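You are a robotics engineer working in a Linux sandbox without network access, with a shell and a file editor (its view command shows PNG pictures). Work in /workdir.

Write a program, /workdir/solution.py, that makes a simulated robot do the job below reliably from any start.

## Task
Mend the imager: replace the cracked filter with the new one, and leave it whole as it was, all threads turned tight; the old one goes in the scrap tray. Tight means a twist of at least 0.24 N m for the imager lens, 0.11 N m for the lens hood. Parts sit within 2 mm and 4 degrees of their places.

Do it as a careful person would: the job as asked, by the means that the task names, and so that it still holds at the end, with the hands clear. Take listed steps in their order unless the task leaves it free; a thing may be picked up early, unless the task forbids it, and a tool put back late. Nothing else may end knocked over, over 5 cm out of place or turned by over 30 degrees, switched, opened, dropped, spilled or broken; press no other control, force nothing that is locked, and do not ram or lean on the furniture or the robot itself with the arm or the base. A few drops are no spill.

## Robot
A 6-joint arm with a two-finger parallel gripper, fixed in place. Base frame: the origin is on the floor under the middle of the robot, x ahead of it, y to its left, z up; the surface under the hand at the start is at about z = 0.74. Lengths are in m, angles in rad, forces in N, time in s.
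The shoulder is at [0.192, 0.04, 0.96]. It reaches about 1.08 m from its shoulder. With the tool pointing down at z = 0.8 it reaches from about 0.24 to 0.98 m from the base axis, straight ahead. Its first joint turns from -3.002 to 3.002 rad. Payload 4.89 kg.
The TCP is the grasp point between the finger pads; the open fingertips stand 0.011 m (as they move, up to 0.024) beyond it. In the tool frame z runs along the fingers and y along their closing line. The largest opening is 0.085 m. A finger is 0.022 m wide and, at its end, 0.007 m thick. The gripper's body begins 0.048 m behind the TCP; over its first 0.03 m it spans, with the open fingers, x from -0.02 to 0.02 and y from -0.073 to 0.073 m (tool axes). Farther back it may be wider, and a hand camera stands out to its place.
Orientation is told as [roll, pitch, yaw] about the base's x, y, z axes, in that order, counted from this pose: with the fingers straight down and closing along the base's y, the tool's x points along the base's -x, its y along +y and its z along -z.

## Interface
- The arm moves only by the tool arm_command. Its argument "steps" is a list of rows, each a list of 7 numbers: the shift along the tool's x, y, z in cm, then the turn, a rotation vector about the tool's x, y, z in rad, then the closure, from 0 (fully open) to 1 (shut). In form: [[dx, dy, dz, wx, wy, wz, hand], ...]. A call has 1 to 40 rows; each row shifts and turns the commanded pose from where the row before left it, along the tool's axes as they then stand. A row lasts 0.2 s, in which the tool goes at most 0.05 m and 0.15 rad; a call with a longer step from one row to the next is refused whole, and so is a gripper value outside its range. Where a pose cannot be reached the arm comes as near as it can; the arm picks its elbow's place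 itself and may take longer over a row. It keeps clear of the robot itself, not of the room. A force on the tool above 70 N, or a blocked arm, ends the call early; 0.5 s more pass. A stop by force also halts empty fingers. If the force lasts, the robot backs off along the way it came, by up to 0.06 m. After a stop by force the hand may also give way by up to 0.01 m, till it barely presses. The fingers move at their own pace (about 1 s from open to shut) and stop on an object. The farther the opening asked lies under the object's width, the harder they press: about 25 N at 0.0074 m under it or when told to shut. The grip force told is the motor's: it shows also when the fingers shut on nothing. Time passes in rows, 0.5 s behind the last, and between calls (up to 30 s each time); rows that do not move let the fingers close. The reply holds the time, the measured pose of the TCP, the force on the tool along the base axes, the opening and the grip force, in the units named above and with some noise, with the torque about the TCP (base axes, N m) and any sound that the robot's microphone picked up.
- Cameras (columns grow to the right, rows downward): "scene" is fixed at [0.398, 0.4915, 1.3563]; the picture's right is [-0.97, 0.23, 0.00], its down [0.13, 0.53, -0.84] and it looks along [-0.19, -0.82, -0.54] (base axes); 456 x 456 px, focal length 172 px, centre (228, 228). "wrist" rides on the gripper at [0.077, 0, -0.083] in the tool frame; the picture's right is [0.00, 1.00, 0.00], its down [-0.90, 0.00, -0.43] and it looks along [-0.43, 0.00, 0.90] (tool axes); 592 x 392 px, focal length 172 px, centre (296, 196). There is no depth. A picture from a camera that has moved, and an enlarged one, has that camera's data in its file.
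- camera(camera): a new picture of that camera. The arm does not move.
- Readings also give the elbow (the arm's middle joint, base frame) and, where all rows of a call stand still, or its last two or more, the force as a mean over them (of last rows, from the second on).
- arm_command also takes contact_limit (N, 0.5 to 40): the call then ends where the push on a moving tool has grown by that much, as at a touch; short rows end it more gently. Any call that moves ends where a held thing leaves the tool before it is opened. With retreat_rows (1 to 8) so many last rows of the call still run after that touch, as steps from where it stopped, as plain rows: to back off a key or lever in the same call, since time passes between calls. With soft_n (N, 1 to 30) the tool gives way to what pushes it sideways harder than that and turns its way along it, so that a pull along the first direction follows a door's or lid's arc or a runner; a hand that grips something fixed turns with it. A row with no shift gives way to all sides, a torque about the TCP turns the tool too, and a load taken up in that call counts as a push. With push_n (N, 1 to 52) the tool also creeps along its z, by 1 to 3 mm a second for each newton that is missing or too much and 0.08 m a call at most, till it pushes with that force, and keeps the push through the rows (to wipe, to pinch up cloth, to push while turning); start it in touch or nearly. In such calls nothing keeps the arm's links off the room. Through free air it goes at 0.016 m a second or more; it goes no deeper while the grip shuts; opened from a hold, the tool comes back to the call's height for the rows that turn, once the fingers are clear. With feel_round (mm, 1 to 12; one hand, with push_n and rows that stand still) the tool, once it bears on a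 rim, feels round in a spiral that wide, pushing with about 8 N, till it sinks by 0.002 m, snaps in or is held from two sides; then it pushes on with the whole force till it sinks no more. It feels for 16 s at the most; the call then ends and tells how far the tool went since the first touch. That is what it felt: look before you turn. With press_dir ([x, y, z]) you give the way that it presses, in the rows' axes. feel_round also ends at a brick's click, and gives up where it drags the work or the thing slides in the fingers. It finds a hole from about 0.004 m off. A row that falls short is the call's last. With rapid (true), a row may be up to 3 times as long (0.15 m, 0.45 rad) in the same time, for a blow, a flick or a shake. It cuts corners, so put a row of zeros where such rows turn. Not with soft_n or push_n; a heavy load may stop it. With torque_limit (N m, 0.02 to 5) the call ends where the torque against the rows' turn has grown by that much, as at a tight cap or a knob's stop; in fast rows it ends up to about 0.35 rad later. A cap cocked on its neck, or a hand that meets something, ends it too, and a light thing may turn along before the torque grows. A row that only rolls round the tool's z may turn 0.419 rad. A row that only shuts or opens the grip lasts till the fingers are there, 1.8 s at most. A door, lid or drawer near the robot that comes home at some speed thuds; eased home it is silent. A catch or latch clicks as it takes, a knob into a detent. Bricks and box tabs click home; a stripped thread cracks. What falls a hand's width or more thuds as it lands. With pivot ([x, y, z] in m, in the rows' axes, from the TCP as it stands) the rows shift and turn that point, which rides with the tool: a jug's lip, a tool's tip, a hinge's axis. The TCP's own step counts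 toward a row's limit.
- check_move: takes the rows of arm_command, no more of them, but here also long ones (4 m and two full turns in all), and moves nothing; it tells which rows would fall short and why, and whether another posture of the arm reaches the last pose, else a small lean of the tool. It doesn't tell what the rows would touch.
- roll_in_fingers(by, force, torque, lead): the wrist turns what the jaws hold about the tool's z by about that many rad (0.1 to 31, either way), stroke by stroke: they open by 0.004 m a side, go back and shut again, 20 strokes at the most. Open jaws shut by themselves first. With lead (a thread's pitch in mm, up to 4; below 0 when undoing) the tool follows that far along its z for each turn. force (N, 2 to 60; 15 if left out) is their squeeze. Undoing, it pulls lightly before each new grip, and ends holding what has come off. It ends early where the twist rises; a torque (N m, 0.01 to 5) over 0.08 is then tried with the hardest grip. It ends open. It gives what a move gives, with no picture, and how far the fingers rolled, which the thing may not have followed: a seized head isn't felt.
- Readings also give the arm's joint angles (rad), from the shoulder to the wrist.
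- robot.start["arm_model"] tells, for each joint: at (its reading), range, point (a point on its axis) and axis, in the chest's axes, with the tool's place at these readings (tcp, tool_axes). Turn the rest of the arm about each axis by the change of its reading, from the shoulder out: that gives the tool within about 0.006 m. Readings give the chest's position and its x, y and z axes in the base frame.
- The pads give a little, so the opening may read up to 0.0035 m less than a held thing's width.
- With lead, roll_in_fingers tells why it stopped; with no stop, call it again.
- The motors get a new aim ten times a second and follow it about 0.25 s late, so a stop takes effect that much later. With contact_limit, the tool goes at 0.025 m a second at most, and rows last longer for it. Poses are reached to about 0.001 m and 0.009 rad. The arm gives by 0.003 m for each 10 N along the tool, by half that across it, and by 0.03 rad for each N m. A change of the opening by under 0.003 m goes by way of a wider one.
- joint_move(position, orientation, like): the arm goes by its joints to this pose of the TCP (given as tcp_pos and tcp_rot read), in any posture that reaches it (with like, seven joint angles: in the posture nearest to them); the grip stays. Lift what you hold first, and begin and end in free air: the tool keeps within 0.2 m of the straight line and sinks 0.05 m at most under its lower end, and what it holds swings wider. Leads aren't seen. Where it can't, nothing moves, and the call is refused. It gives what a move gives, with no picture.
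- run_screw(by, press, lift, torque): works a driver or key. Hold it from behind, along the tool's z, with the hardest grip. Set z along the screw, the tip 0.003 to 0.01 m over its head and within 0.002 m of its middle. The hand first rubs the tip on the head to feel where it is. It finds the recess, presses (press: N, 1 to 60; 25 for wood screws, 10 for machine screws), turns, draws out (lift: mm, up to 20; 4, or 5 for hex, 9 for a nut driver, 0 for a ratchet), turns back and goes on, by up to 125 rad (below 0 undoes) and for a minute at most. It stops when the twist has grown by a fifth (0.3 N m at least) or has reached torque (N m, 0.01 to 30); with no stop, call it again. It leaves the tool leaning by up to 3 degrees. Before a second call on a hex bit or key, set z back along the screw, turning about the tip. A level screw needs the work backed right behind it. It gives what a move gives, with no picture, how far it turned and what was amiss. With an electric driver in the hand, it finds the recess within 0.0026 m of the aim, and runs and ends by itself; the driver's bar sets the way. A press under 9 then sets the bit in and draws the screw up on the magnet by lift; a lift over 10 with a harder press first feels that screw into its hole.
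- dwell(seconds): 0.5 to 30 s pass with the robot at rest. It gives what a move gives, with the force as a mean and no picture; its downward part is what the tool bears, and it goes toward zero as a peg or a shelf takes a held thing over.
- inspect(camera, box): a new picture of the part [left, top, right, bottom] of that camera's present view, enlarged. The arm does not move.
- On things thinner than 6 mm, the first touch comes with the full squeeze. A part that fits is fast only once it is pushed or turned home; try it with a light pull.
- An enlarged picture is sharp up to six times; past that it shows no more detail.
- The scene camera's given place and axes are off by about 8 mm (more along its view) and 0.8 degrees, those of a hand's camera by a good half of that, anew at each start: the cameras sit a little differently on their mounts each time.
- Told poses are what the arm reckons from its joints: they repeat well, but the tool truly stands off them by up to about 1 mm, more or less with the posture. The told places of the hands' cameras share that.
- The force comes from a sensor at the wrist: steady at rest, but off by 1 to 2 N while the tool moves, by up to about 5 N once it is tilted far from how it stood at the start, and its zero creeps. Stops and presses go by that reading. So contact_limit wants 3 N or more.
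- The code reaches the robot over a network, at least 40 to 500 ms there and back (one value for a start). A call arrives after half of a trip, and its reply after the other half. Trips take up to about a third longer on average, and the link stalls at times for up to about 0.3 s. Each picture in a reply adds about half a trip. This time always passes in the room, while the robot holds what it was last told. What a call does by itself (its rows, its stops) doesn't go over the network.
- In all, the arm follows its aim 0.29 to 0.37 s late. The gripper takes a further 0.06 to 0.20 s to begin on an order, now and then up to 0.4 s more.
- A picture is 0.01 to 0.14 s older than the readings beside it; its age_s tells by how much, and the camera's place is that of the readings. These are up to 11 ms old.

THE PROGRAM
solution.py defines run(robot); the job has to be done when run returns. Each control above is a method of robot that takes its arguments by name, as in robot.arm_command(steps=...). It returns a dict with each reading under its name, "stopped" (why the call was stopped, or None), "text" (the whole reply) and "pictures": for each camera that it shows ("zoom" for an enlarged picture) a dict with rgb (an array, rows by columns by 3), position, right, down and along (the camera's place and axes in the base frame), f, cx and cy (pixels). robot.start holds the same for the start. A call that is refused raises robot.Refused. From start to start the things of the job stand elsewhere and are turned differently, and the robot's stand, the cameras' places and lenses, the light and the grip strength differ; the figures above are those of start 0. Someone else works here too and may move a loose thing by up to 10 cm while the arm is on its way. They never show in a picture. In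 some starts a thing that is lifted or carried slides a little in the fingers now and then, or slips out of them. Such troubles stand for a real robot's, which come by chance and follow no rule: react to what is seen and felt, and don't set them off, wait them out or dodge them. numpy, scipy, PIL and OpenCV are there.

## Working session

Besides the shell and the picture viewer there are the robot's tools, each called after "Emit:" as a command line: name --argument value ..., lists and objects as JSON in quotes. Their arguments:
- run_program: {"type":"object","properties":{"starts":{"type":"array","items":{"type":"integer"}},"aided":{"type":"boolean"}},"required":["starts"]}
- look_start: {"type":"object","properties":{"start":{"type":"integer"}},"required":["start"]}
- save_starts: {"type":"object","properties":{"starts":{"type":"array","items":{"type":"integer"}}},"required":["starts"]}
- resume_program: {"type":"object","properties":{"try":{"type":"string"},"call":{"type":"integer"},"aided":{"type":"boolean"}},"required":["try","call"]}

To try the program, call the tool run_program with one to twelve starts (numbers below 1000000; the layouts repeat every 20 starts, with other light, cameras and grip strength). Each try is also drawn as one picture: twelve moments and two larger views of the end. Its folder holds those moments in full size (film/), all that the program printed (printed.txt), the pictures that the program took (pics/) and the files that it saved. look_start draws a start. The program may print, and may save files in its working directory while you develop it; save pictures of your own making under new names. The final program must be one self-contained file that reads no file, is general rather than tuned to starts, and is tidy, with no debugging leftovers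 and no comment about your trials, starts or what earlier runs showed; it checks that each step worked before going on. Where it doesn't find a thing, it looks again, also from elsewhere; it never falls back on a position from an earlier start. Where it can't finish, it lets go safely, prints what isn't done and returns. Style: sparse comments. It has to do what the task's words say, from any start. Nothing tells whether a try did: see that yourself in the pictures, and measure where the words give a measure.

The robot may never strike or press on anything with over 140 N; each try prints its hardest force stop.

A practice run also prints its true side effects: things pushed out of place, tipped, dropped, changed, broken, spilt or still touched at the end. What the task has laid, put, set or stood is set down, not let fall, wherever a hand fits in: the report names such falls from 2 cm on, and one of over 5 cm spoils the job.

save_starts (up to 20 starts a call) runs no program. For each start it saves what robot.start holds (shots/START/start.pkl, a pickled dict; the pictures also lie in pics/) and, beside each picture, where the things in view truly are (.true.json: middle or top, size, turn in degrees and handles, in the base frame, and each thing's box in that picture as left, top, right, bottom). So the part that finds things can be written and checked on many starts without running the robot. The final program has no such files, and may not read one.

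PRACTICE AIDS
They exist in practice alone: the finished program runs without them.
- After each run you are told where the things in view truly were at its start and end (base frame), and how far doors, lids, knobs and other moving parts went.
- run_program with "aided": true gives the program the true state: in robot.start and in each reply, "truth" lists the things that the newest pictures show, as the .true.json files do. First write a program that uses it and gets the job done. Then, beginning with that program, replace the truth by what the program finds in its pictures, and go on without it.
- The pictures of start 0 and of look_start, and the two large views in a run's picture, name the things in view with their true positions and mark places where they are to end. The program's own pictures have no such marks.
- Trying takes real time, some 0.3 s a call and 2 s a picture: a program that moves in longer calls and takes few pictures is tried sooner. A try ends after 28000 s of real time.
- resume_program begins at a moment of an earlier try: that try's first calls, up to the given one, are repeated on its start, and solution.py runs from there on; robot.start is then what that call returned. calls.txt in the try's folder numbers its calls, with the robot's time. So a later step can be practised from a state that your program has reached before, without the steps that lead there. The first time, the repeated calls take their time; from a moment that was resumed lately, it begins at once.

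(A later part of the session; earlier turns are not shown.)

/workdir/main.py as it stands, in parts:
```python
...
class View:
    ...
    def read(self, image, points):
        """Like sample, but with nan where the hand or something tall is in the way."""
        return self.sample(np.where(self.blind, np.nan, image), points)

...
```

```bash
cd /workdir && sed -n 330,760p main.py
```

```text
def imager_votes(view, spots):
    """How much each spot on the table looks like the foot of a dark column with red glass in its top."""
    bright = view.rgb.max(2)
    light = np.log(cv2.GaussianBlur(bright, (0, 0), 0.8) + 10)
    red = cv2.GaussianBlur((view.rgb[..., 0] - view.rgb[..., 1:].max(2)) / (bright + 20), (0, 0), 1.0)
    side = np.cross(spots - view.pos, UP)
    side /= np.linalg.norm(side, axis=1, keepdims=True) + 1e-9
    marks = []
    for height, inside, outside in ((0.13, 0.016, 0.04), (0.09, 0.01, 0.045), (0.045, 0.018, 0.055)):
        left, a, b, c, right = (view.read(light, spots + height * UP + k * side)
                                for k in (-outside, -inside, 0, inside, outside))
        marks.append(np.clip((np.minimum(left, right) - (a + b + c) / 3) / 0.6, -0.5, 1))
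    mark = (np.mean(marks, 0) + np.min(marks, 0)) / 2
    return mark + np.clip(view.read(red, spots + FILTER_TOP * UP) / 0.4, 0, 0.5) * (mark > 0.2)


def stereo(a, b):
    """The points in space that two views from side by side both show."""
    greys = [view.rgb.mean(2).astype(np.uint8) for view in (a, b)]
    corners = cv2.goodFeaturesToTrack(greys[0], 4000, 0.004, 3, mask=1 - a.blind)
    if corners is None:
        return np.zeros((0, 3))
    here = corners.reshape(-1, 2)
    guess = b.project(a.pos + 0.35 * a.rays(here)).astype(np.float32)
    options = dict(winSize=(9, 9), maxLevel=2, flags=cv2.OPTFLOW_USE_INITIAL_FLOW)
    there, went, error = cv2.calcOpticalFlowPyrLK(*greys, here, guess.copy(), **options)
    back, came, _ = cv2.calcOpticalFlowPyrLK(*greys[::-1], there, there + here - guess, **options)
    normal = np.cross(a.rays(here), b.rays(there))
    depth = (np.cross(b.pos - a.pos, b.rays(there)) * normal).sum(1) / ((normal ** 2).sum(1) + 1e-12)
    points = a.pos + a.rays(here) * depth[:, None]
    good = ((went & came) > 0).ravel() & (error.ravel() < 10) & (np.linalg.norm(back - here, axis=1) < 0.4)
    return points[good & (np.linalg.norm(b.project(points) - there, axis=1) < 0.7) & (depth > 0.08) & (depth < 0.6)]


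def fill_board(points, table):
    """Points all over the leaning board on which most of these lie, if there is one."""
    best, random = np.zeros(0, int), np.random.default_rng(0)
    for _ in range(300 if len(points) >= 30 else 0):
        a, b, c = points[random.choice(len(points), 3, replace=False)]
        normal = np.cross(b - a, c - a)
        normal /= np.linalg.norm(normal) + 1e-12
        near = np.flatnonzero(abs((points - a) @ normal) < 0.006)
        if abs(normal[2]) < 0.9 and len(near) > len(best):
            best = near
    if len(best) < 30:
        return np.zeros((0, 3))
    middle = points[best].mean(0)
    normal = np.linalg.svd(points[best] - middle, full_matrices=False)[2][2]
    level = np.cross(normal, UP) / np.linalg.norm(normal[:2])
    rise = np.cross(normal, level) / np.cross(normal, level)[2]
    width = np.sort((points[best] - middle) @ level)
    width = max(np.split(width, np.flatnonzero(np.diff(width) > 0.12) + 1), key=len)
    board = lattice((level, width[0] - 0.025, width[-1] + 0.025, 0.01), (rise, 0, 0.27, 0.01))
    return middle - rise * (middle[2] - table) + board.reshape(-1, 3)


def plan_view(views, grid):
    """The colour at each point of the grid, as most of the views see it."""
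    colours = [np.stack([view.read(image, grid) for image in cv2.split(cv2.GaussianBlur(view.rgb, (0, 0), 0.7))], -1)
               for view in views]
    with warnings.catch_warnings():
        warnings.simplefilter("ignore")
        return np.nanmedian(colours, 0)


def alike(colour, other):
    """Whether two colours differ by no more than the light on a surface does."""
    ratio = np.log((colour + 5) / (other + 5))
    return (np.ptp(ratio, axis=-1) < 0.1) & (abs(ratio.mean(-1)) < 0.35)


def mat_colour(views, centre):
    colours = plan_view(views, centre + np.concatenate([r * spokes(UP, 100) for r in (0.09, 0.11, 0.13, 0.15)]))
    fellows = alike(colours[:, None], colours)
    return np.median(colours[fellows[fellows.sum(1).argmax()]], 0)


def imager_tops(views, foot):
    """Points on the imager's lens, lamp ring, body and brackets, turned as the dark in the views is."""
    def base(along):
        boxes = [height * UP + lattice((along, -a, a, 0.0051), (np.cross(UP, along), -b, b, 0.0051))
                 for a, b, height in ((0.031, 0.031, 0.058), (0.046, 0.0205, 0.018))]
        return foot + np.concatenate([box.reshape(-1, 3) for box in boxes])

    lights = [view.rgb.mean(2) for view in views]
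    darkest = min(map(base, spokes(UP, 120)[:60]),
                  key=lambda tops: np.nanmean([view.sample(light, tops) for view, light in zip(views, lights)]))
    rings = ((0.006, 0.12), (0.013, 0.12), (0.02, 0.12), (0.029, 0.068))
    return np.concatenate([darkest] + [foot + height * UP + radius * spokes(UP, 24) for radius, height in rings])


def find_tray(views, centre, table):
    """The middle of the yellow tray's floor and points along its rim, or None."""
    grid = square(np.append(centre[:2], table + 0.02), 0.4, 0.002)
    red, green, blue = np.moveaxis(plan_view(views, grid), -1, 0)
    yellow = ndimage.binary_opening((green > 1.6 * blue + 5) & (red > 0.95 * green) & (green > 0.55 * red))
    labels, count = ndimage.label(ndimage.binary_fill_holes(yellow))
    for k in range(1, count + 1):
        box = cv2.minAreaRect(1000 * grid[labels == k][:, :2].astype(np.float32))
        size = np.sort(box[1])[::-1] / 1000
        if abs(size - TRAY[:2]).max() < 0.016 and (labels == k).sum() * 0.002 ** 2 > 0.75 * size.prod():
            corners = np.insert(cv2.boxPoints(box) / 1000, 2, table + TRAY[2], axis=1)
            rim, middle = np.linspace(corners, np.roll(corners, 1, 0), 24).reshape(-1, 3), corners.mean(0)
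            return np.append(middle[:2], table + TRAY_FLOOR), np.concatenate([rim, middle + 0.91 * (rim - middle)])
    return None


def rims(part, pose):
    ring = pose.top + part.radius * spokes(pose.axis, 16)
    return ring, ring - part.height * pose.axis


def middle_of(part, pose):
    return pose.top - part.height / 2 * pose.axis


def sag(part, axis):
    """How far under its middle the part's lowest point is."""
    return part.radius * np.linalg.norm(axis[:2]) + part.height / 2 * abs(axis[2])


def grip_pose(part, pose, yaw, pitch):
    """The tool's pose with the fingertips past the part's middle, but off what it lies on."""
    past = part.grip_depth - part.height / 2 + 0.004 * abs(np.sin(pitch))
    rise = max(0.0, past * np.cos(pitch) + 0.011 * abs(np.sin(pitch)) + 0.0025 - sag(part, pose.axis))
    return middle_of(part, pose) + rise * UP - (FINGERTIP - past) * tool_axes(yaw, pitch)[:, 2], yaw, pitch


@lru_cache
def hand_points(opening):
    """Points all through the gripper, its camera and what the fingers sweep as they shut, in the tool's axes."""
    half, step = opening / 2, 0.008
    boxes = (((-0.011, 0.011), (half - GAP, half + 0.008), (-0.02, FINGERTIP)),
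             ((-0.02, 0.02), (half - 0.01, half + 0.03), (-0.078, -0.025)),
             ((-0.06, 0.045), (0, 0.045), (-0.11, -0.075)),
             ((-0.045, 0.045), (0, 0.045), (-0.22, -0.2)),
             ((0.05, 0.1), (0, 0.02), (-0.11, -0.07)))
    sides = [np.stack(np.meshgrid(*[np.linspace(a, b, int((b - a) / step) + 2) for a, b in box]), -1).reshape(-1, 3)
             for box in boxes]
    return np.concatenate(sides + [side * [1, -1, 1] for side in sides])


class Arm:
    def __init__(self, robot):
        self.robot, self.now, self.closure = robot, robot.start, 0.0
        model = robot.start["arm_model"]
        points, axes = np.array(model["point"]), np.array(model["axis"])
        wrist = points[6] + axes[6] * ((points[5] - points[6]) @ axes[6])
        upper, fore, self.link = np.linalg.norm(np.cross(np.diff([*points[[1, 3, 4]], wrist], axis=0), axes[1]), axis=1)
        self.shoulder, self.span = points[0] + robot.start["chest position"], upper + fore
        self.offset, self.hand = (wrist - points[0]) @ axes[1], np.linalg.norm(model["tcp"] - wrist)

    @property
    def pos(self):
        return np.array(self.now["tcp_pos"], float)

    @property
    def angles(self):
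        """Yaw, pitch and roll; the yaw is counted on through the wrist's whole range."""
        roll, pitch, yaw = self.now["tcp_rot"]
        joints = self.now["joint angles"]
        return np.array([yaw + 2 * np.pi * round((joints[0] - joints[-1] - yaw) / (2 * np.pi)), pitch, roll])

    @property
    def axes(self):
        return tool_axes(*self.angles)

    @property
    def width(self):
        return self.now["gripper_width"]

    def heading(self, pos):
        """The first joint's angle with the wrist over pos; at this yaw the last joint is midway in its range."""
        x, y, _ = pos - self.shoulder
        return np.arctan2(y, x) - np.arcsin(min(1.0, self.offset / np.hypot(x, y)))

    def wrist(self, pos, yaw, pitch):
        """The middles of the three wrist joints, from the hand back."""
        along = tool_axes(yaw, pitch)[:, 2]
        last = pos - self.hand * along
        side = tool_axes(self.heading(last))[:, 1]
        link = np.cross(along, side)
        middle = last - self.link * link / np.linalg.norm(link)
        return np.array([last, middle, middle - self.offset * side])

    def reaches(self, pos, yaw, pitch):
        return np.linalg.norm(self.wrist(pos, yaw, pitch)[2] - self.shoulder) < self.span - 0.012

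    def can_work(self, pos, yaw, pitch):
        """Whether the arm can come down to the pose with its wrist off the table and its last joint in range."""
        last, middle, _ = self.wrist(pos, yaw, pitch)
        x, y, _ = (middle - last) @ tool_axes(yaw, pitch)
        return (PITCHES[0] < pitch < PITCHES[1] and self.reaches(pos + 0.05 * UP, yaw, pitch)
                and middle[2] > TABLE + 0.1 and abs(np.arctan2(y, x)) < 2.75)

    def within(self, pos, yaw, pitch=0.0):
        """The pose, moved toward the base or away from it as far as is needed to reach it."""
        while not self.reaches(pos, yaw, pitch) and apart(pos, 0) > NEAREST:
            pos = pos * [0.995, 0.995, 1]
        pos = np.append(pos[:2] * max(1, NEAREST / apart(pos, 0)), pos[2])
        return pos, yaw, pitch

    def is_at(self, pos, yaw, pitch):
        return np.linalg.norm(self.pos - pos) < 0.004 and abs(self.angles[:2] - (yaw, pitch)).max() < 0.02

    def yaws_round(self, pos):
        """Four yaws for looking at a place from all sides, the nearest first."""
        middle = self.heading(pos)
        return sorted(middle + np.array([-2.35, -0.8, 0.8, 2.35]), reverse=bool(self.angles[0] > middle))

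    def command(self, rows, **options):
        self.now = self.robot.arm_command(steps=[[*map(float, row), self.closure] for row in rows], **options)
        return bool(self.now["stopped"])

    def open_to(self, width):
        self.closure = float(np.clip(1 - width / 0.085, 0, 1))
        self.command([np.zeros(6)])

    def move(self, pos, yaw=None, pitch=None, step=0.035, **options):
        """Goes straight to the pose; tells whether something stopped it."""
        start, shift = self.angles, pos - self.pos
        turn = np.array([start[0] if yaw is None else yaw, start[1] if pitch is None else pitch, 0]) - start
        count = int(max(np.linalg.norm(shift) / step, np.linalg.norm(turn) / 0.13)) + 1
        axes = [tool_axes(*(start + turn * k / count)) for k in range(count + 1)]
        rows = [np.append(100 * shift @ a / count, Rotation.from_matrix(a.T @ b).as_rotvec())
                for a, b in zip(axes, axes[1:])]
        return any(self.command(rows[k:k + 40], **options) for k in range(0, count, 40))

    def go(self, pos, yaw=None, pitch=None, **options):
        if self.move(pos, yaw, pitch, **options):
            raise Trouble(self.now["stopped"])
        if np.linalg.norm(self.pos - pos) > 0.006 or (yaw is not None and abs(self.angles[0] - yaw) > 0.05):
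            raise Trouble("the arm fell short of its aim")

    def feel(self, pos, yaw=None, pitch=None, force=4):
        return self.move(pos, yaw, pitch, step=0.002, contact_limit=force)

    def rise(self, height):
        if height > self.pos[2] + 0.005:
            self.go(*self.within(np.append(self.pos[:2], height), self.angles[0]))

    def swing(self, bearing, radius):
        """Goes round the base at the present height."""
        here = self.pos
        start = np.arctan2(here[1], here[0])
        count = int(abs(bearing - start) / 0.6) + 1
        for a, r in np.linspace((start, apart(here, 0)), (bearing, radius), count + 1)[1:]:
            pos = np.array([r * np.cos(a), r * np.sin(a), here[2]])
            self.go(pos, self.angles[0] + self.heading(pos) - self.heading(self.pos), 0)


class Job:
    def __init__(self, robot):
        self.robot, self.arm = robot, Arm(robot)
        self.mount, self.table = np.zeros(6), TABLE
        self.imager = None  # the foot of its axis
        self.mat = None  # the colour of the table round it
        self.load = None  # what the hand holds, and its pose in the tool's axes
        self.fixed = np.zeros((0, 3))
        self.things = {}  # name: (where it was last seen, points on its top)
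        self.views = []  # of the whole table, for choosing a free place
        self.tried = []  # the places chosen so far
        self.choice = None  # the latest place and tool axes chosen for working
        self.shunned = []  # such choices that ended in trouble
        self.solid = None
        self.lens = View(robot.start["pictures"]["wrist"]), self.arm.pos, self.arm.axes

    def picture(self, camera="wrist"):
        picture = self.robot.camera(camera=camera)["pictures"][camera]
        return View(picture, self.mount) if camera == "wrist" else View(picture, on_hand=False)

    def close_up(self, point, half=0.04):
        """An enlarged picture of what lies within about half of the point."""
        lens, pos, axes = self.lens
        point = pos + axes @ ((point - self.arm.pos) @ self.arm.axes)
        size = np.array(lens.rgb.shape[1::-1])
        rows = np.clip(2 * lens.f * half / np.linalg.norm(point - lens.pos), size[1] / 6, size[1])
        box = np.round(size * rows / size[1])
        corner = np.clip(np.round(lens.project(point) - box / 2), 0, size - box)
        reply = self.robot.inspect(camera="wrist", box=[int(k) for k in (*corner, *(corner + box))])
        return View(reply["pictures"]["zoom"], self.mount)

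    # Keeping clear of things

    def note(self, name, place=None, tops=None):
        """Records where a loose thing stands, or that it stands there no more."""
        self.things.pop(name, None)
        if place is not None:
            self.things[name] = place, tops
        self.solid = None

    def note_part(self, name, pose):
        part = PARTS[name]
        self.note(name, middle_of(part, pose) + sag(part, pose.axis) * UP, np.concatenate(rims(part, pose)))

    def last_seen(self, name):
        return self.things[name][0] if name in self.things else None

    def clearance(self, poses, opening, ignore=None):
        if self.solid is None or self.solid[0] != ignore:
            tops = np.concatenate([self.fixed] + [t[1] for name, t in self.things.items() if name != ignore])
            if ignore == "stack":
                tops = tops[apart(tops, self.imager) > HOOD.radius + 0.003]
            points = (tops[:, None] - np.arange(0, 0.3, 0.005)[:, None] * UP).reshape(-1, 3)
            self.solid = ignore, cKDTree(points[points[:, 2] > self.table])
        hand, poses, nearest = hand_points(opening), list(poses), self.solid[1].query
        if self.load:
            hand = np.concatenate([hand, *rims(self.load.part, self.load.pose)])
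        points = np.concatenate([pos + hand @ tool_axes(yaw, pitch).T for pos, yaw, pitch in poses])
        joints = np.concatenate([self.arm.wrist(*pose) for pose in poses])
        return min(0.04, nearest(points, distance_upper_bound=0.04)[0].min(), nearest(joints)[0].min() - 0.06)

    def outside(self, points):
        return np.minimum(apart(points, 0) - ROAMED, apart(points, self.imager) - MAPPED)

    def room(self, pose, opening, ignore=None):
        """The clearance at a pose, also from the bounds of the known room, but not from a stack being worked on."""
        pos, yaw, pitch = pose
        ignore = "stack" if apart(pos, self.imager) < 0.018 else ignore
        return min(self.clearance([pose], opening, ignore), -self.outside(self.arm.wrist(*pose)).max() - 0.03,
                   0.02 - self.outside(pos + hand_points(opening) @ tool_axes(yaw, pitch).T).max())

    def best_angles(self, place, pose_at, opening, leans, ignore=None):
        """The yaw and the first of the leans at which pose_at can be worked in and leaves the hand room."""
        arm, options = self.arm, []
        shunned = [axes for there, axes in self.shunned if apart(there, place) < 0.02]
        for size in leans:
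            for yaw, lean in product(arm.heading(place) + np.linspace(-2.7, 2.7, 37), {size, -size}):
                pose = pose_at(yaw, lean)
                if pose and arm.can_work(*pose):
                    room, axes = self.room(pose, opening, ignore), tool_axes(*pose[1:])
                    if any(np.linalg.norm(axes - other) < 0.5 for other in shunned):
                        room = min(room, 0.003) - 0.002
                    options.append((room - 0.001 * (abs(yaw - arm.angles[0]) + size), room, yaw, lean))
            if options and max(options)[1] > 0.004:
                break
        if not options:
            raise Trouble("the place is out of reach")
        angles = max(options)[2:]
        self.choice = place, tool_axes(*pose_at(*angles)[1:])
        return angles

    def travel(self, pos, yaw, pitch=0.0, **descent):
        """Goes up, across with the hand upright, and down to the pose, no higher than the way needs."""
        arm = self.arm
        here, (turn, lean, _) = arm.pos, arm.angles
        corners = (here, turn, lean), (here, turn, 0.0), (pos, yaw, 0.0), (pos, yaw, pitch)
        height = max(here[2], pos[2])
        while True:
            stops = [arm.within(np.append(p[:2], height), *angles) for p, *angles in corners]
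            way = [pose for a, b in zip(stops, stops[1:]) for pose in between(a, b)]
            if height > self.table + LOOKOUT or self.clearance(way, arm.width) > 0.02:
                break
            height += 0.015
        for stop in stops:
            if not arm.is_at(*stop):
                arm.go(*stop)
        if not arm.is_at(pos, yaw, pitch):
            arm.go(pos, yaw, pitch, **descent)

    # Finding things

    def find_imager(self):
        """Looks along the bench, draws near the likeliest places and gives the hood's top."""
        arm = self.arm
        spots = square(self.table * UP, 1.0, 0.008).reshape(-1, 3)
        spots = spots[(abs(apart(spots, 0) - 0.62) < 0.33) & (spots[:, 0] > -0.3)]
        votes, weights = np.full(len(spots), 0.7), np.ones(len(spots))
        first = np.arctan2(arm.pos[1], arm.pos[0])
        stands = sorted(np.linspace(-1.5, 1.5, 7), key=lambda bearing: abs(bearing - first))
        arm.open_to(0.085)
        arm.rise(self.table + LOOKOUT + 0.04)
        views = [self.picture("scene")]
        for _ in range(24):
            middle = arm.heading(arm.pos)
            for yaw in sorted(middle + np.array([-1.05, 0, 1.05]), reverse=bool(arm.angles[0] > middle)):
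                arm.go(arm.pos, yaw, 0)
                views.append(self.picture())
            for view in views:
                vote = imager_votes(view, spots)
                weight = np.isfinite(vote) * np.clip(0.7 / np.linalg.norm(spots - view.pos, axis=1), 0, 2) ** 2
                votes, weights = votes + weight * np.nan_to_num(vote), weights + weight
            views, score = [], votes / weights - 0.2 * apart(spots, arm.pos)
            spot = spots[score.argmax()]
            if score.max() < 0.8 and stands:
                arm.swing(stands.pop(0), 0.58)
                continue
            stand = spot * min(1, 0.72 / apart(spot, 0))
            near = apart(stand, arm.pos) < 0.08
            arm.swing(np.arctan2(spot[1], spot[0]), max(NEAREST, apart(stand, 0)))
            if near or apart(spot, 0) < NEAREST:
                guess = spot + HOOD_TOP * UP
                hood = find_upright(self.close_up(guess), HOOD_RIM, guess, 0.025, 0.036, 0.0015)
                if hood.share > 0.6:
                    return hood.top
                votes[apart(spots, spot) < 0.04] = -1e3
        raise Trouble("the imager is not to be seen")

    def survey(self, place, pairs=False):
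        """Pictures all round from high over the place; with pairs, each has a partner beside it."""
        arm, views, partners = self.arm, [], []
        above = np.append(place[:2], self.table + LOOKOUT)
        arm.rise(above[2])
        for yaw in arm.yaws_round(place):
            arm.go(*arm.within(above, yaw))
            views.append(self.picture())
            if pairs:
                arm.go(*arm.within(arm.pos + 0.036 * arm.axes[:, 1], yaw))
                partners.append(self.picture())
        return views, partners

    def touch_hood(self, top, margin):
        """The height of the hood's rim, felt with the fingertips."""
        self.arm.go(top + (FINGERTIP + margin) * UP, pitch=0)
        self.arm.open_to(0.04)
        touched = self.arm.feel(top + (FINGERTIP - margin) * UP, force=3)
        height = self.arm.pos[2] - FINGERTIP
        self.arm.go(self.arm.pos + 0.015 * UP)
        if not touched:
            raise Trouble("the fingers did not meet the hood")
        return height

    def measure_imager(self, top):
        """Finds the imager's axis and height, and how the hand's camera really sits."""
        arm, views, tops = self.arm, [], []
        middle = arm.heading(top)
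        sense = 1 if arm.angles[0] > middle else -1
        rounds = (((2.35, 0, 0), (0.8, 0.03, 0.03), (-0.8, 0, 0), (-2.35, 0.02, -0.03)),
                  ((-2.35, 0, 0), (-0.8, 0, 0), (0.8, 0, 0)))
        for stands, height, reach, depth in zip(rounds, (0.075, 0.03), (0.018, 0.004), (0.024, 0.006)):
            for turn, ahead, aside in stands:
```

```bash
cd /workdir && sed -n 760,1193p main.py
```

```text
            for turn, ahead, aside in stands:
                yaw = middle + sense * turn
                arm.go(*arm.within(top + tool_axes(yaw) @ [-ahead, aside, -height], yaw))
                view = self.close_up(top, 0.055)
                hood = find_upright(view, HOOD_RIM, top, reach, depth)
                if hood.share > 0.5:
                    views.append(view)
                    tops.append(hood.top)
            if len(views) < 3:
                raise Trouble("the hood's rim does not show")
            self.mount, top = calibrate(views, tops, np.mean(tops, 0)[2] if height > 0.05 else top[2])
            tops = [top] * len(views)
        self.mount, top = calibrate(views, tops, self.touch_hood(top, 0.022))
        self.imager = top - HOOD_TOP * UP
        self.table = self.imager[2]

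    def unmask(self, views):
        """Blanks what is fixed and tall in these views, so that only the table's things are left."""
        for view in views:
            view.hide(self.fixed, 0.012)
        return views

    def spots(self, part, views):
        """Where on the table the views show something of the part's colour and size, likeliest first."""
        grid = square(self.imager + 0.7 * part.height * UP, 0.6, 0.003)
        colour = plan_view(views, grid)
        if part.red:
            mask = colour[..., 0] > 1.35 * colour[..., 1:].max(-1) + 10
            mask &= colour[..., 1] < 1.5 * colour[..., 2] + 10
        else:
            mask = (colour.max(-1) < 0.6 * self.mat.max()) & (colour[..., 0] < 1.5 * colour[..., 1])
            mask &= colour[..., 1] < 1.5 * colour[..., 2] + 5
        labels, _ = ndimage.label(ndimage.binary_closing(mask, iterations=2))
        areas = np.bincount(labels.ravel()) * 0.003 ** 2 / (np.pi * part.radius ** 2)
        mask = ((areas > 0.15) & (areas < 3))[labels] & (labels > 0)
        mask &= (apart(grid, 0) > 0.33) & (self.outside(grid) < -0.03)
        score = ndimage.gaussian_filter(mask.astype(float), 0.6 * part.radius / 0.003)
        score = np.where(score > 0.25, score + 1 - apart(grid, self.imager), 0)
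        return [np.append(spot[:2], self.table + part.height) for spot in peaks(grid, score, 0.04, 0, 4)]

    def look_down(self, place):
        """A picture from over the place, past the hand and its load."""
        def pose_at(yaw, _):
            return np.append(place[:2], self.table + 0.19) - 0.09 * tool_axes(yaw)[:, 0], yaw, 0.0

        place = place * min(1, 0.95 / apart(place, 0))
        self.travel(*pose_at(*self.best_angles(place, pose_at, self.arm.width, [0])))
        return self.unmask([self.picture()])

    def looks(self, place):
        """Ever wider looks for something that was last seen at the place."""
        if place is not None:
            yield self.look_down(place)
        inward = -self.imager * [1, 1, 0] / np.linalg.norm(self.imager[:2])
        for shift in (0 * inward, 0.15 * inward, *(k * np.cross(inward, UP) + 0.08 * inward for k in (-0.15, 0.15))):
            self.views = self.unmask(self.survey(self.imager + shift)[0])
            yield self.views

    def hover(self, name, pose):
        """Stands over the part with open fingers, as nearly along its axis as there is room for."""
        part = PARTS[name]

        def pose_at(yaw, lean):
            back, aside, down = pose.axis @ tool_axes(yaw)
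            return abs(aside) < 0.13 and grip_pose(part, pose, yaw, wrap(np.arctan2(-back, -down) + lean))

        self.arm.open_to(part.opening)
        pos, yaw, pitch = pose_at(*self.best_angles(pose.top, pose_at, part.opening, np.arange(0, np.pi, 0.13), name))
        self.travel(pos + 0.05 * UP, yaw, pitch, contact_limit=8)

    def examine(self, name, top):
        """The pose of the part if it stands upright about there, with the hand over it; else None."""
        part, pose = PARTS[name], Pose(top, UP, 0.0)
        for _ in range(3):
            self.hover(name, pose)
            view, guess = self.close_up(pose.top, 0.05), pose.top
            pose = find_upright(view, part, guess, 0.02, 0.006)
            if pose.share < 0.6 or right_way([view], part, pose).axis[2] < 0 or mistaken([view], name, pose):
                return None
            if apart(pose.top, guess) < 0.005:
                return pose
        return None

    def study(self, name, place):
        """The pose of the part if it lies about there, in whatever way; else None."""
        arm, part, views = self.arm, PARTS[name], []
        heights = self.table + np.linspace(0.19 if apart(place, self.imager) < MAPPED - 0.1 else LOOKOUT, LOOKOUT, 7)
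        arm.open_to(0.085)
        for yaw in arm.yaws_round(place):
            stands = (arm.within(np.append(place[:2], z) + 0.04 * tool_axes(yaw)[:, 0], yaw) for z in heights)
            stand = next((stand for stand in stands if self.room(stand, 0.085) > 0.02), None)
            if stand:
                self.travel(*stand)
                views.append(self.close_up(place, 0.065))
        if len(views) < 2:
            return None
        pose = right_way(views, part, find_lying(views, part, place))
        if pose.share < 0.45 or mistaken(views, name, pose):
            return None
        return flipped(part, pose) if name == "old filter" and pose.axis[2] < 0 else pose

    def candidates(self, name, last):
        """Places to try for a part: round where it was, anywhere on the table, on the imager."""
        part = PARTS[name]
        for count, views in enumerate(self.looks(last)):
            taken = [place for other, (place, _) in self.things.items() if other in PARTS]
            for spot in self.spots(part, views):
                if all(apart(spot, place) > 0.025 for place in taken):
                    yield spot
            if count == 0:
                yield self.imager + part.seat * UP

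    def locate(self, name):
        """Finds the part and leaves the hand over it, ready to take it."""
        last = self.last_seen(name)
        pose = None if last is None else self.examine(name, last)
        if not pose:
            self.note(name)
            pose = next(filter(None, (self.study(name, place) for place in self.candidates(name, last))), None)
            if not pose:
                raise Trouble(f"the {name} is not to be seen")
            self.hover(name, pose)
        self.note_part(name, pose)
        return pose

    def locate_tray(self):
        for views in self.looks(self.last_seen("tray")):
            tray = find_tray(views, self.imager, self.table)
            if tray:
                self.note("tray", *tray)
                return tray
        raise Trouble("the scrap tray is not to be seen")

    def free_spot(self):
        """A place on the bare mat with room all round, if possible one not tried before."""
        self.views = self.views or self.unmask(self.survey(self.imager)[0])
        grid = square(self.imager, 0.3, 0.004)
        colour = plan_view(self.views, grid)
        light = np.nan_to_num(np.log(colour + 5).mean(-1))
        bare = alike(colour, self.mat) & (ndimage.morphological_gradient(light, 3) < 0.1)
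        for place, _ in self.things.values():
            bare &= apart(grid, place) > 0.03
        labels, _ = ndimage.label(bare)
        counts = np.bincount(labels[bare & (apart(grid, self.imager) < 0.13)], minlength=1)
        room = 0.004 * ndimage.distance_transform_edt(np.pad(bare & (labels == counts.argmax()), 1))[1:-1, 1:-1]
        score = np.minimum(room, 0.09) - 0.1 * apart(grid, self.imager) - 0.2 * (apart(grid, 0) - 0.8).clip(0)
        score -= sum(0.02 * (apart(grid, spot) < 0.05) for spot in self.tried)
        spots = peaks(grid, np.where(room > 0.04, score, -1), 0.04, -0.5, 1)
        if not spots:
            raise Trouble("there is no free place on the mat")
        self.tried += spots
        return spots[0]

    # Handling

    def check_grip(self):
        name, part, _ = self.load
        if abs(self.arm.width - 2 * part.radius + 0.001) > 0.004:
            self.load = None
            raise Trouble(f"the {name} is not in the fingers")

    def see_load(self, least=0.45):
        """Measures how the load lies between the fingers; tells whether it showed well enough."""
        self.check_grip()
        arm, part = self.arm, self.load.part
        x, y, z = arm.axes.T
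        usual = arm.pos + (FINGERTIP - part.grip_depth) * z
        tops = usual + lattice((x, -0.016, 0.016, 0.001), (z, -0.024, part.grip_depth - 0.002, 0.001))
        axes = [np.sin(tilt) * x - np.cos(tilt) * z for tilt in np.linspace(-0.48, 0.48, 13)]
        top, axis, share = find_rim(self.close_up(usual, 0.046), part, tops, axes, [x, y, z], [y])
        if share > least:
            self.hold(self.load.name, Pose(top, axis, share))
        return share > least

    def hold(self, name, pose):
        top, axis = np.array([pose.top - self.arm.pos, pose.axis]) @ self.arm.axes
        self.load = Load(name, PARTS[name], Pose(top, axis, pose.share))

    def roll(self, by, **options):
        """Turns the hood on its thread until something ends that; tells what."""
        for _ in range(3):
            self.arm.now = self.robot.roll_in_fingers(by=by, force=30, lead=float(np.sign(by) * THREAD_LEAD), **options)
            if self.arm.now["stopped"]:
                return self.arm.now["stopped"]
        raise Trouble("the hood turns without end")

    def take(self, name, pose):
        arm, part = self.arm, PARTS[name]
        grip = grip_pose(part, pose, *arm.angles[:2])
        if arm.move(*grip, step=0.005, contact_limit=5):
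            if arm.pos[2] - grip[0][2] > 0.55 * part.grip_depth:
                raise Trouble(f"the fingers met something on their way down to the {name}")
            arm.go(arm.pos + 0.001 * UP)
        if part is HOOD and apart(pose.top, self.imager) < 0.004 and "come off" not in self.roll(-24):
            raise Trouble("the hood does not come off")
        self.hold(name, pose)
        arm.open_to(2 * part.radius - 0.012)
        self.note(name)
        self.check_grip()
        self.lift(0.03)

    def cornered(self, name, pose):
        """Whether the part lies in the tray with no room for the fingers beside it."""
        part, middle = PARTS[name], self.last_seen("tray")
        room = self.clearance([grip_pose(part, pose, *self.arm.angles[:2])], part.opening, name)
        return middle is not None and 0.008 < apart(pose.top, middle) < 0.045 and room < 0.003

    def slide(self, name, goal):
        """Draws the part along with the shut fingertips in its mouth."""
        arm, top = self.arm, self.last_seen(name)
        self.travel(top + (FINGERTIP + 0.03) * UP, arm.angles[0])
        arm.open_to(0)
        arm.feel(top + (FINGERTIP - 0.006) * UP, force=3)
        arm.move(np.append(goal[:2], arm.pos[2]), step=0.003, contact_limit=8)
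        arm.go(arm.pos + 0.04 * UP)
        self.note_part(name, Pose(np.append(goal[:2], top[2]), UP, 0.0))
        self.locate_tray()

    def fetch(self, name):
        """Gets the part into the fingers with its top toward the hand; a fallen one is turned up grip by grip."""
        for _ in range(6):
            if not self.load:
                pose = self.locate(name)
                if self.cornered(name, pose):
                    self.slide(name, self.last_seen("tray"))
                    continue
                self.take(name, pose)
            if -self.load.pose.axis[2] > np.cos(0.44):
                return
            self.park()
        raise Trouble(f"the {name} cannot be gripped upright")

    def lift(self, height):
        self.arm.go(self.arm.pos + height * UP, step=0.005, contact_limit=12)

    def carry_pose(self, base, yaw, lean):
        """The tool's pose that holds the load upright but for the lean, resting on base."""
        _, part, held = self.load
        pitch = wrap(np.arctan2(held.axis[0], -held.axis[2]) + lean)
        middle, axis = np.array([middle_of(part, held), held.axis]) @ tool_axes(yaw, pitch).T
        return base + sag(part, axis) * UP - middle, yaw, pitch

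    def load_pose(self):
        top, axis, share = self.load.pose
        return Pose(self.arm.pos + self.arm.axes @ top, self.arm.axes @ axis, share)

    def overhang(self):
        """How far the fingertips reach past the foot of the load."""
        _, part, held = self.load
        corners = np.array([[-0.011, 0, FINGERTIP], [0.011, 0, FINGERTIP]])
        return max(0.0, ((held.top - corners) @ held.axis).max() - part.height)

    def lower(self, base, approach, leans):
        """Lowers the load until it or the fingers bear on something; gives how far over base they then are."""
        arm, (name, part, _) = self.arm, self.load
        angles = self.best_angles(base, partial(self.carry_pose, base + approach * UP), part.opening, leans)
        self.travel(*self.carry_pose(base + (approach + 0.03) * UP, *angles))
        for gap in (0.012, 0.004):
            if not self.see_load():
                self.park()
                raise Trouble(f"the {name} did not show between the fingers, and is to be gripped anew")
            near = base + (approach + gap + self.overhang()) * UP
            if arm.move(*self.carry_pose(near, *angles), step=0.004, contact_limit=4):
                break
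        else:
            if not arm.feel(*self.carry_pose(base - 0.007 * UP, *angles)):
                raise Trouble(f"the {name} met nothing to stand on")
        self.see_load(0.8)
        return arm.pos[2] - self.carry_pose(base, *angles)[0][2] - self.overhang()

    def let_go(self):
        name, part, _ = self.load
        self.note_part(name, self.load_pose())
        self.load = None
        self.arm.open_to(part.opening)

    def put_down(self, floor):
        if self.lower(floor, 0.003, LEANS) > 0.006:
            self.views = []
            raise Trouble(f"something is in the way of the {self.load.name}")
        self.let_go()
        self.arm.go(self.arm.pos + 0.04 * UP)

    def park(self):
        """Sets the load down on the mat by touch, as nearly upright as the arm can turn it."""
        arm, (name, part, _), spot = self.arm, self.load, self.free_spot()
        angles = self.best_angles(spot, partial(self.carry_pose, spot + 0.004 * UP), part.opening, STABLE_LEANS)
        pos, yaw, pitch = self.carry_pose(spot, *angles)
        self.travel(pos + 0.04 * UP, yaw, pitch)
        touched = arm.feel(pos - 0.025 * UP)
        self.check_grip()
        if not touched or arm.pos[2] > pos[2] + 0.02:
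            self.views = []
            raise Trouble(f"the {name} did not come down on the mat")
        self.let_go()
        arm.go(arm.pos + 0.05 * UP)

    def fit(self, rise, approach, tolerance):
        """Slides the load over the lens until it is within tolerance of its seat plus rise, and lets go."""
        name, part, _ = self.load
        top = self.imager + (part.seat + rise) * UP
        if self.lower(top - part.height * UP, approach, [0]) > tolerance:
            self.arm.command([np.zeros(6)] * 3, push_n=10, feel_round=4)
            self.see_load(0.8)
        if self.load_pose().top[2] > top[2] + tolerance + 0.003:
            self.lift(0.03)
            self.park()
            raise Trouble(f"the {name} did not go on, and is to be gripped anew")
        self.let_go()

    def tighten(self):
        """Screws the hood home and twists it step by step, which tightens the lens as well; tries its hold."""
        def twist(by):
            arm.command([[0, 0, 0, 0, 0, by], np.zeros(6), np.zeros(6)])
            return arm.now["wrist_torque"][2]

        def wind_up():
            if not any(twist(0.009) - rest > TIGHT for _ in range(150)):
                raise Trouble("the hood does not get tight")

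        arm, grip = self.arm, self.imager + (HOOD_TOP + FINGERTIP - HOOD.grip_depth) * UP
        arm.open_to(0.064)
        arm.go(grip + 0.002 * UP, pitch=0, contact_limit=8)
        self.roll(24, torque=0.15)
        arm.open_to(0.064)
        arm.go(grip, arm.heading(grip) + 1.0, 0)
        rest = twist(0)
        arm.open_to(2 * HOOD.radius - 0.012)
        wind_up()
        hold = rest - twist(-0.05)
        wind_up()
        arm.open_to(0.064)
        if hold < HOLD:
            raise Trouble("the hood is slack just short of its stop, and is to be set on anew")

    # The steps of the job

    def map_the_bench(self):
        top = self.find_imager()
        views, partners = self.survey(top, pairs=True)
        self.measure_imager(top)
        for view in views + partners:
            view.adjust(self.mount)
        cloud = np.concatenate([stereo(a, b) for a, b in zip(views, partners)])
        cloud = cloud[(cloud[:, 2] > self.table + 0.03) & (apart(cloud, self.imager) > 0.06)]
        cloud = cloud[cKDTree(cloud).query_ball_point(cloud, 0.02, return_length=True) >= 5]
        self.fixed = np.concatenate([cloud, fill_board(cloud, self.table), imager_tops(views, self.imager)])
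        self.note_part("old filter", Pose(self.imager + FILTER_TOP * UP, UP, 1.0))
        self.note_part("hood", Pose(self.imager + HOOD_TOP * UP, UP, 1.0))
        self.views = self.unmask(views)
        self.mat = mat_colour(self.views, self.imager)
        tray = find_tray(self.views, self.imager, self.table)
        if tray:
            self.note("tray", *tray)
        for spot in self.spots(FILTER, self.views)[:1]:
            self.note_part("new filter", Pose(spot, UP, 0.0))

    def take_the_hood_off(self):
        spot = self.free_spot()
        self.fetch("hood")
        self.put_down(spot)

    def scrap_the_old_filter(self):
        floor, _ = self.locate_tray()
        self.fetch("old filter")
        self.put_down(floor)
        top = self.last_seen("old filter")
        pose = find_upright(self.close_up(top, 0.05), FILTER, top, 0.015, 0.009)
        middle, _ = self.locate_tray()
        if pose.share < 0.6 or apart(middle, pose.top) > 0.035 or pose.top[2] > middle[2] + FILTER.height + 0.006:
            raise Trouble("the old filter does not lie in the tray")

    def seat_the_new_filter(self):
        top = self.imager + FILTER_TOP * UP
        self.fetch("new filter")
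        self.fit(0, 0.008, 0.0015)
        self.arm.go(top + 0.04 * UP, pitch=0)
        pose = find_rim(self.close_up(top), FILTER, square(top, 0.004, 0.001), [UP], np.eye(3), [X, Y])
        if pose.share < 0.6 or np.linalg.norm(pose.top - top) > 0.002 or pose.axis[2] < np.cos(0.05):
            raise Trouble("the new filter is not seated")

    def screw_the_hood_on(self):
        top = self.imager + HOOD_TOP * UP
        self.fetch("hood")
        self.fit(0.0023, 0.021, 0.002)
        self.tighten()
        if self.touch_hood(top, 0.008) > top[2] + 0.0012:
            raise Trouble("the hood stands too high")

    def attempt(self, step, tries):
        """Tells whether the step worked."""
        for _ in range(tries):
            try:
                step()
                return True
            except (Trouble, self.robot.Refused) as trouble:
                print(f"Trouble while trying to {wording(step)}: {trouble}")
                self.recover()
        return False

    def recover(self):
        """Backs off upward, with the load if it is still held."""
        arm = self.arm
        if self.choice:
            self.shunned.append(self.choice)
        arm.command([np.zeros(6)] * 3)
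        if self.load:
            with suppress(Trouble):
                self.check_grip()
                return self.lift(0.03)
        if self.load and arm.now["contact_force"][2] < -6:
            self.let_go()
        if not self.load:
            arm.open_to(min(0.085, max(0.06, arm.width + 0.012)))
            arm.move(arm.pos + 0.04 * UP, step=0.01, contact_limit=12)


def wording(step):
    return step.__name__.replace("_", " ")


def run(robot):
    job = Job(robot)
    steps = [job.map_the_bench, job.take_the_hood_off, job.scrap_the_old_filter, job.seat_the_new_filter,
             job.screw_the_hood_on]
    while steps and job.attempt(steps[0], 7):
        steps.pop(0)
    if steps:
        print("Not done:", "; ".join(map(wording, steps)))
    for _ in range(3):
        if job.load:
            job.attempt(job.park, 1)
    with suppress(Trouble):
        job.arm.rise(job.table + LOOKOUT)
```

```bash
cd /workdir && for s in 303 309 311 312 317 319; do echo == $s; grep -n "^twist" runs/036_start$s/log.txt; cat runs/036_start$s/printed.txt | tail -5; done; cat sl.py; cat dev.py
```

```text
== 303
139:twist 0.04 0.03 0.04 0.04 0.04 0.08 0.28 0.52 -0.01 -0.01 0.04 0.03 0.21 0.5
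164:twist 0.18 0.2 0.21 0.19 0.19 0.19 0.19 0.21 0.22 0.19 0.22 0.2 0.23 0.2 0.22 0.23 0.19 0.2 0.19 0.21 0.37 -0.17 0.04 0.22 0.23 0.2 0.2 0.28 0.46
Trouble while trying to screw the hood on: the hood is slack just short of its stop, and is to be set on anew
== 309
150:twist 0.11 0.14 0.14 0.14 0.17 0.18 0.13 0.17 0.19 0.18 0.17 0.15 0.16 0.17 0.15 0.16 0.18 0.19 0.2 0.19 0.39 -0.2 -0.07 0.16 0.18 0.16 0.17 0.47
Trouble while trying to take the hood off: something is in the way of the hood
== 311
139:twist 0.03 0.03 0.01 0.02 0.22 0.54 -0.03 0.01 0.01 0.01 0.17 0.52
164:twist 0.16 0.17 0.16 0.17 0.18 0.18 0.17 0.18 0.45 -0.21 -0.05 0.19 0.16 0.16 0.19 0.56
Trouble while trying to screw the hood on: the hood is slack just short of its stop, and is to be set on anew
== 312
134:twist 0.03 0.03 0.03 0.18 0.17 0.19 0.18 0.36 -0.18 -0.03 0.2 0.22 0.21 0.28 0.51
== 317
167:twist 0.19 0.18 0.19 0.2 0.21 0.21 0.22 0.19 0.19 0.21 0.22 0.22 0.22 0.21 0.22 0.22 0.21 0.21 0.47 -0.19 0.01 0.2 0.22 0.41
Trouble while trying to seat the new filter: stopped in row 7: the held thing left the tool; the commanded pos
Trouble while trying to seat the new filter: the new filter is not in the fingers
== 319
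136:twist 0.11 0.15 0.16 0.16 0.18 0.17 0.17 0.16 0.18 0.17 0.17 0.16 0.19 0.19 0.17 0.19 0.19 0.19 0.18 0.17 0.16 0.2 0.18 0.19 0.19 0.19 0.18 0.27 0.4 -0.18 -0.02 0.15 0.18 0.2 0.2 0.45
import sys,re
# the story of a try: drops, troubles, studies, takes, truth changes
for d in sys.argv[1:]:
    print('==',d); last=None
    for l in open('runs/'+d+'/log.txt').read().split('\n'):
        if l.startswith(('DROP','slide','!!','lying','take','park','spots','twist')) or 'tilt' in l and 'see_load' not in l or (l.startswith('study') and l.endswith('None')):
            l=re.sub(r'(\d\.\d{3})\d+',r'\1',l).replace('Trouble while trying to ','').strip()
            if l.startswith('twist'): l=l[:6]+l[-6:]
            if l!=last: print(l[:150])
            last=l


# ---- development wrapper ----
import pickle as _pickle, builtins as _b, re as _re, time as _time
np.set_printoptions(precision=4, suppress=True, linewidth=200)
_run, _LOG, _LINES = run, [], []
def _log(*a):
    _LINES.append(_re.sub(r'(\d\.\d{4})\d+', r'\1', _re.sub(r'array\(|np.float\d\d\(| +(?= )', '', ' '.join(map(str, a)))))
def print(*a):
    _log('!!', *a); _b.print(*[str(x)[:110] for x in a])
def _trace(cls, name, show):
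    f = getattr(cls, name)
    def g(s, *a, **k):
        r = f(s, *a, **k); _log(name, *show(s, r, *a)); return r
    g.__name__ = name
    setattr(cls, name, g)
_trace(Job, 'see_load', lambda s, r, *a: (s.load.name, r, s.load.pose.top, s.load.pose.axis[0], s.arm.width))
_trace(Job, 'lower', lambda s, r, *a: (r, s.arm.angles))
_trace(Job, 'best_angles', lambda s, r, *a: (a[0], np.array(r)))
_trace(Job, 'free_spot', lambda s, r, *a: (r,))
_trace(Job, 'spots', lambda s, r, *a: (np.array(r).round(3).tolist(),))
_trace(Job, 'touch_hood', lambda s, r, *a: (r, r - a[0][2]))
_trace(Job, 'locate_tray', lambda s, r, *a: (r[0],))
_trace(Job, 'map_the_bench', lambda s, r, *a: (s.imager, s.mount * 1000, {k: v[0] for k, v in s.things.items()}))
_trace(Job, 'study', lambda s, r, *a: (a[0], a[1], r))
_trace(Job, 'take', lambda s, r, *a: (a[0], s.load.pose.axis, s.arm.angles, s.arm.width, 'grip', s.arm.now['grasp_force']))
_trace(Job, 'slide', lambda s, r, *a: a)
_trace(Job, 'park', lambda s, r, *a: (s.arm.angles,))
_find_lying = find_lying
def find_lying(views, part, place):
    r = _find_lying(views, part, place); _log('lying', 'F' if part.red else 'H', place, middle_of(part, r), r.axis, round(np.degrees(np.arccos(r.axis[2]))), round(r.share, 2)); return r
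_trace(Arm, 'swing', lambda s, r, *a: (s.pos,))
_find_rim, _cracked = find_rim, cracked
def find_rim(view, part, *a):
    r = _find_rim(view, part, *a); _log('rim', 'F' if part.red else 'H', r.top, r.axis, round(r.share, 2)); return r
def cracked(*a):
    r = _cracked(*a); _log('cracked', r); return r
class _Spy:
    def __init__(s, robot):
        s.r, s.start, s.Refused, s.n, s.last, s.T = robot, robot.start, robot.Refused, 0, robot.start, {}
    def __getattr__(s, name):
        def call(**kw):
            r = getattr(s.r, name)(**kw); s.n += 1
            if 'tcp_pos' in r: s.last = r
            if r.get('stopped'): _log(f"  [{s.n}] t={r.get('t')} {name} stopped: {r['stopped'][:70]} F={r.get('contact_force')} p={r.get('tcp_pos')} w={r.get('gripper_width')}")
            for l in r.get('text', '').split('\n'):
                if l.startswith(('sound', 'heard', 'fingers rolled')) or 'thud' in l or 'crack' in l.split(':')[0] or 'short' in l: _log(f'  [{s.n}]', l[:150])
            if name == 'arm_command' and len(kw['steps']) == 3 and kw['steps'][0][5] and not any(kw['steps'][0][:5]) and not any(kw['steps'][1][:6]):
                if _LINES[-1].startswith('twist'): _LINES[-1] += f" {r['wrist_torque'][2]}"
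                else: _log('twist', r['wrist_torque'][2])
            for k, p in (r.get('pictures') or {}).items():
                _LOG.append(dict(p, n=s.n, kind=k, tcp=s.last['tcp_pos'], rot=s.last['tcp_rot'], w=s.last['gripper_width'], truth=r.get('truth')))
                out = ''
                for t in r.get('truth') or []:
                    if t['name'] in ('lens hood', 'cracked filter', 'new filter', 'scrap tray', 'imager lens'):
                        v = (t['centre'], t['tilt'])
                        if s.T.get(t['name']) != v: out += f" {t['name']} {t['centre']} tilt {t['tilt']};"
                        s.T[t['name']] = v
                _log(f"  [{s.n}] {k} t={s.last['t']}{out}")
            return r
        return call
def run(robot):
    spy = _Spy(robot)
    try:
        _run(spy)
    finally:
        _pickle.dump(_LOG, open('log.pkl', 'wb'))
        open('log.txt', 'w').write('\n'.join(_LINES) + '\n')
_room = Job.best_angles
def _ba(s, place, pose_at, opening, leans, ignore=None):
    r = _room(s, place, pose_at, opening, leans, ignore); _log('  room', round(s.room(pose_at(*r), opening, ignore), 4)); return r
Job.best_angles = _ba
```

```bash
cd /workdir && grep -n -B22 -A22 "in the way" runs/036_start309/log.txt | cut -c1-220
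```

```text
35-touch_hood 0.8815 0.0027
36-spots [[0.392, 0.748, 0.754]]
37-map_the_bench [0.4942 0.6854 0.7395] [ 0.0335 2.4327 -1.7503 1.212 -1.0972 -6.1059] {'old filter': [0.4942, 0.6854, 0.8675]), 'hood': [0.4942, 0.6854, 0.8815]), 'tray': [0.4852, 0.8604, 0.7435]), 'new filter': [0.3922
38-free_spot [0.4022 0.5374 0.7395]
39-best_angles [0.4942 0.6854 0.8815] [1.5902 0. ]
40- room 0.04
41- [56] zoom t=68.4
42-rim H [0.4941 0.6854 0.8811] [0. 0. 1.] 0.87
43- [58] fingers rolled: -14.486
44- [59] t=177.0 roll_in_fingers stopped: it has come off its thread and is still held F=[0.6, -0.2, -0.3] p=[0.4937, 0.685, 0.8878] w=0.0499
45- [59] fingers rolled: -6.283
46-take hood [-0.003 0. -1. ] [ 3.5132 -0.003 0. ] 0.0499 grip 32.5
47-best_angles [0.4022 0.5374 0.7395] [3.4919 0. ]
48- room 0.04
49- [65] zoom t=184.4 lens hood [0.402, 0.538, 0.799] tilt 1;
50-rim H [0.402 0.5382 0.8163] [ 0.0119 -0.001 0.9999] 0.88
51-see_load hood True [ 0.0004 -0.0004 -0.0008] 0.0068 0.0499
52- [66] t=187.2 arm_command stopped: stopped in row 7: the force on the tool changed by as much as was aske F=[1.0, 0.3, 0.5] p=[0.4017, 0.5369, 0.7922] w=0.0484
53- [67] zoom t=187.2 lens hood [0.408, 0.539, 0.758] tilt 0;
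54-rim H [0.4081 0.5397 0.775 ] [ 0.0029 -0.0032 1. ] 0.72
55-see_load hood False [ 0.0004 -0.0004 -0.0008] 0.0068 0.0484
56-lower 0.0175 [ 3.4892 0.007 -0.004 ]
57:!! Trouble while trying to take the hood off: something is in the way of the hood
58- [72] wrist t=195.3 lens hood [0.501, 0.686, 1.045] tilt 1;
59- [74] wrist t=198.6 lens hood [0.495, 0.679, 1.045] tilt 1;
60- [76] wrist t=202.3 lens hood [0.488, 0.685, 1.045] tilt 1;
61- [78] wrist t=205.6 lens hood [0.494, 0.692, 1.045] tilt 0;
62-free_spot [0.5742 0.5374 0.7395]
63-best_angles [0.5742 0.5374 0.7395] [-1.4737 0. ]
64- room 0.04
65- [81] zoom t=209.9 lens hood [0.575, 0.544, 0.773] tilt 0;
66-rim H [0.575 0.5432 0.7897] [ 0.001 -0.0301 0.9995] 0.62
67-see_load hood True [0.0059 0.0003 0.0183] -0.0190 0.0484
68- [83] zoom t=211.5 lens hood [0.574, 0.538, 0.775] tilt 2;
69-rim H [0.5742 0.5372 0.7915] [-0.0042 0.0017 1. ] 0.61
70-see_load hood True [0.0058 0.0004 0.0178] -0.0209 0.0484
71- [85] t=215.2 arm_command stopped: stopped in row 6: the force on the tool changed by as much as was aske F=[0.6, -0.4, -0.5] p=[0.5741, 0.5322, 0.7924] w=0.0484
72- [86] zoom t=215.2 lens hood [0.574, 0.538, 0.758] tilt 0;
73-rim H [0.5732 0.5457 0.7799] [-0.0151 0.142 0.9898] 0.57
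74-see_load hood False [0.0058 0.0004 0.0178] -0.0209 0.0484
75-lower -0.0010 [-1.472 -0.016 0.001]
76-best_angles [0.4666 0.8275 0.715 ] [-1.4318 0. ]
77- room 0.04
78- [91] wrist t=221.4 lens hood [0.574, 0.539, 0.758] tilt 0;
79-locate_tray [0.4842 0.8614 0.7435]
```

```bash
cd /workdir && python sl.py 036_start317; cat show.py; ls runs/036_start309
```

```text
== 036_start317
[2] scene t=1.1 new filter [0.281, 0.67, 0.747] tilt 0; imager lens [0.394, 0.735, 0.832] tilt 0; lens hood [0.394, 0.735, 0.864] tilt 0;
[13] wrist t=19.0 cracked filter [0.394, 0.735, 0.861] tilt 0;
[26] wrist t=40.9 scrap tray [0.384, 0.91, 0.753] tilt 0;
spots [[0.282, 0.669, 0.754]]
take hood [-0.002 0.002 -1. ] [ 3.541 -0.002 0.002 ] 0.049 grip 34.6
[71] zoom t=210.1 lens hood [0.477, 0.583, 0.799] tilt 0;
[73] zoom t=213.5 lens hood [0.479, 0.583, 0.774] tilt 0;
[76] zoom t=218.3 lens hood [0.478, 0.584, 0.758] tilt 0;
take old filter [ 0.002 0.002 -1. ] [3.679 0.002 0.002 ] 0.040 grip 34.2
[91] zoom t=249.3 cracked filter [0.383, 0.91, 0.789] tilt 15;
[93] zoom t=252.1 cracked filter [0.383, 0.911, 0.771] tilt 15;
[96] zoom t=256.6 cracked filter [0.384, 0.911, 0.756] tilt 15;
[99] zoom t=260.5 cracked filter [0.381, 0.909, 0.751] tilt 0;
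!! seat the new filter: stopped in row 7: the held thing left the tool; the commanded pose is now the measured one
spots [[0.282, 0.669, 0.754], [0.381, 0.909, 0.754]]
lying F [0.282 0.668 0.753] [0.281 0.669 0.748] [0. 0. 1.] 0 0.93
!! seat the new filter: the new filter is not in the fingers
[144] wrist t=363.3 new filter [0.318, 0.716, 0.747] tilt 0;
spots [[0.318, 0.714, 0.754], [0.381, 0.909, 0.754]]
lying F [0.318 0.713 0.753] [0.317 0.715 0.748] [0.142 0.050 0.988] 9 0.9
take new filter [-0.260 0.008 -0.965] [ 0.295 -0.112 0.002] 0.040 grip 34.7
[172] zoom t=423.9 new filter [0.394, 0.734, 0.897] tilt 9;
[174] zoom t=426.5 new filter [0.393, 0.735, 0.881] tilt 0;
[177] zoom t=431.7 new filter [0.394, 0.735, 0.861] tilt 1;
[180] zoom t=435.4 new filter [0.394, 0.735, 0.861] tilt 0;
take hood [ 0.002 -0.002 -1. ] [ 0.162 -0.005 0.007] 0.05 grip 34.8
[191] zoom t=458.7 lens hood [0.394, 0.735, 0.917] tilt 0;
[193] zoom t=461.7 lens hood [0.394, 0.735, 0.9] tilt 0;
[196] zoom t=468.1 lens hood [0.394, 0.735, 0.866] tilt 0;
twist 2 0.41
import pickle,numpy as np,cv2,sys
ims=[]
for a in sys.argv[1:]:
    d,ns=a.split(':'); L=pickle.load(open(f'runs/{d}/log.pkl','rb')); ns=[int(x) for x in ns.split(',')]
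    for p in L:
        if p['n'] in ns:
            im=np.asarray(p['rgb']).astype(np.float32); im=(255*(im/255)**0.7).astype(np.uint8)
            im=cv2.resize(im,(444,294),interpolation=cv2.INTER_AREA); cv2.putText(im,d.split('start')[1]+':'+str(p['n']),(5,20),0,0.6,(0,255,0),2); ims.append(im)
while len(ims)%3: ims.append(ims[0]*0)
cv2.imwrite('v/a.png',np.vstack([np.hstack(ims[i:i+3]) for i in range(0,len(ims),3)])[...,::-1])
calls.txt
film
film.png
log.pkl
log.txt
pics
printed.txt
solution.py
```

```bash
cd /workdir && cp main.py solution.py && python -c "import ast;ast.parse(open('solution.py').read())" && grep -n "truth\|open(\|pickle" solution.py
```

```text
(no output)
```

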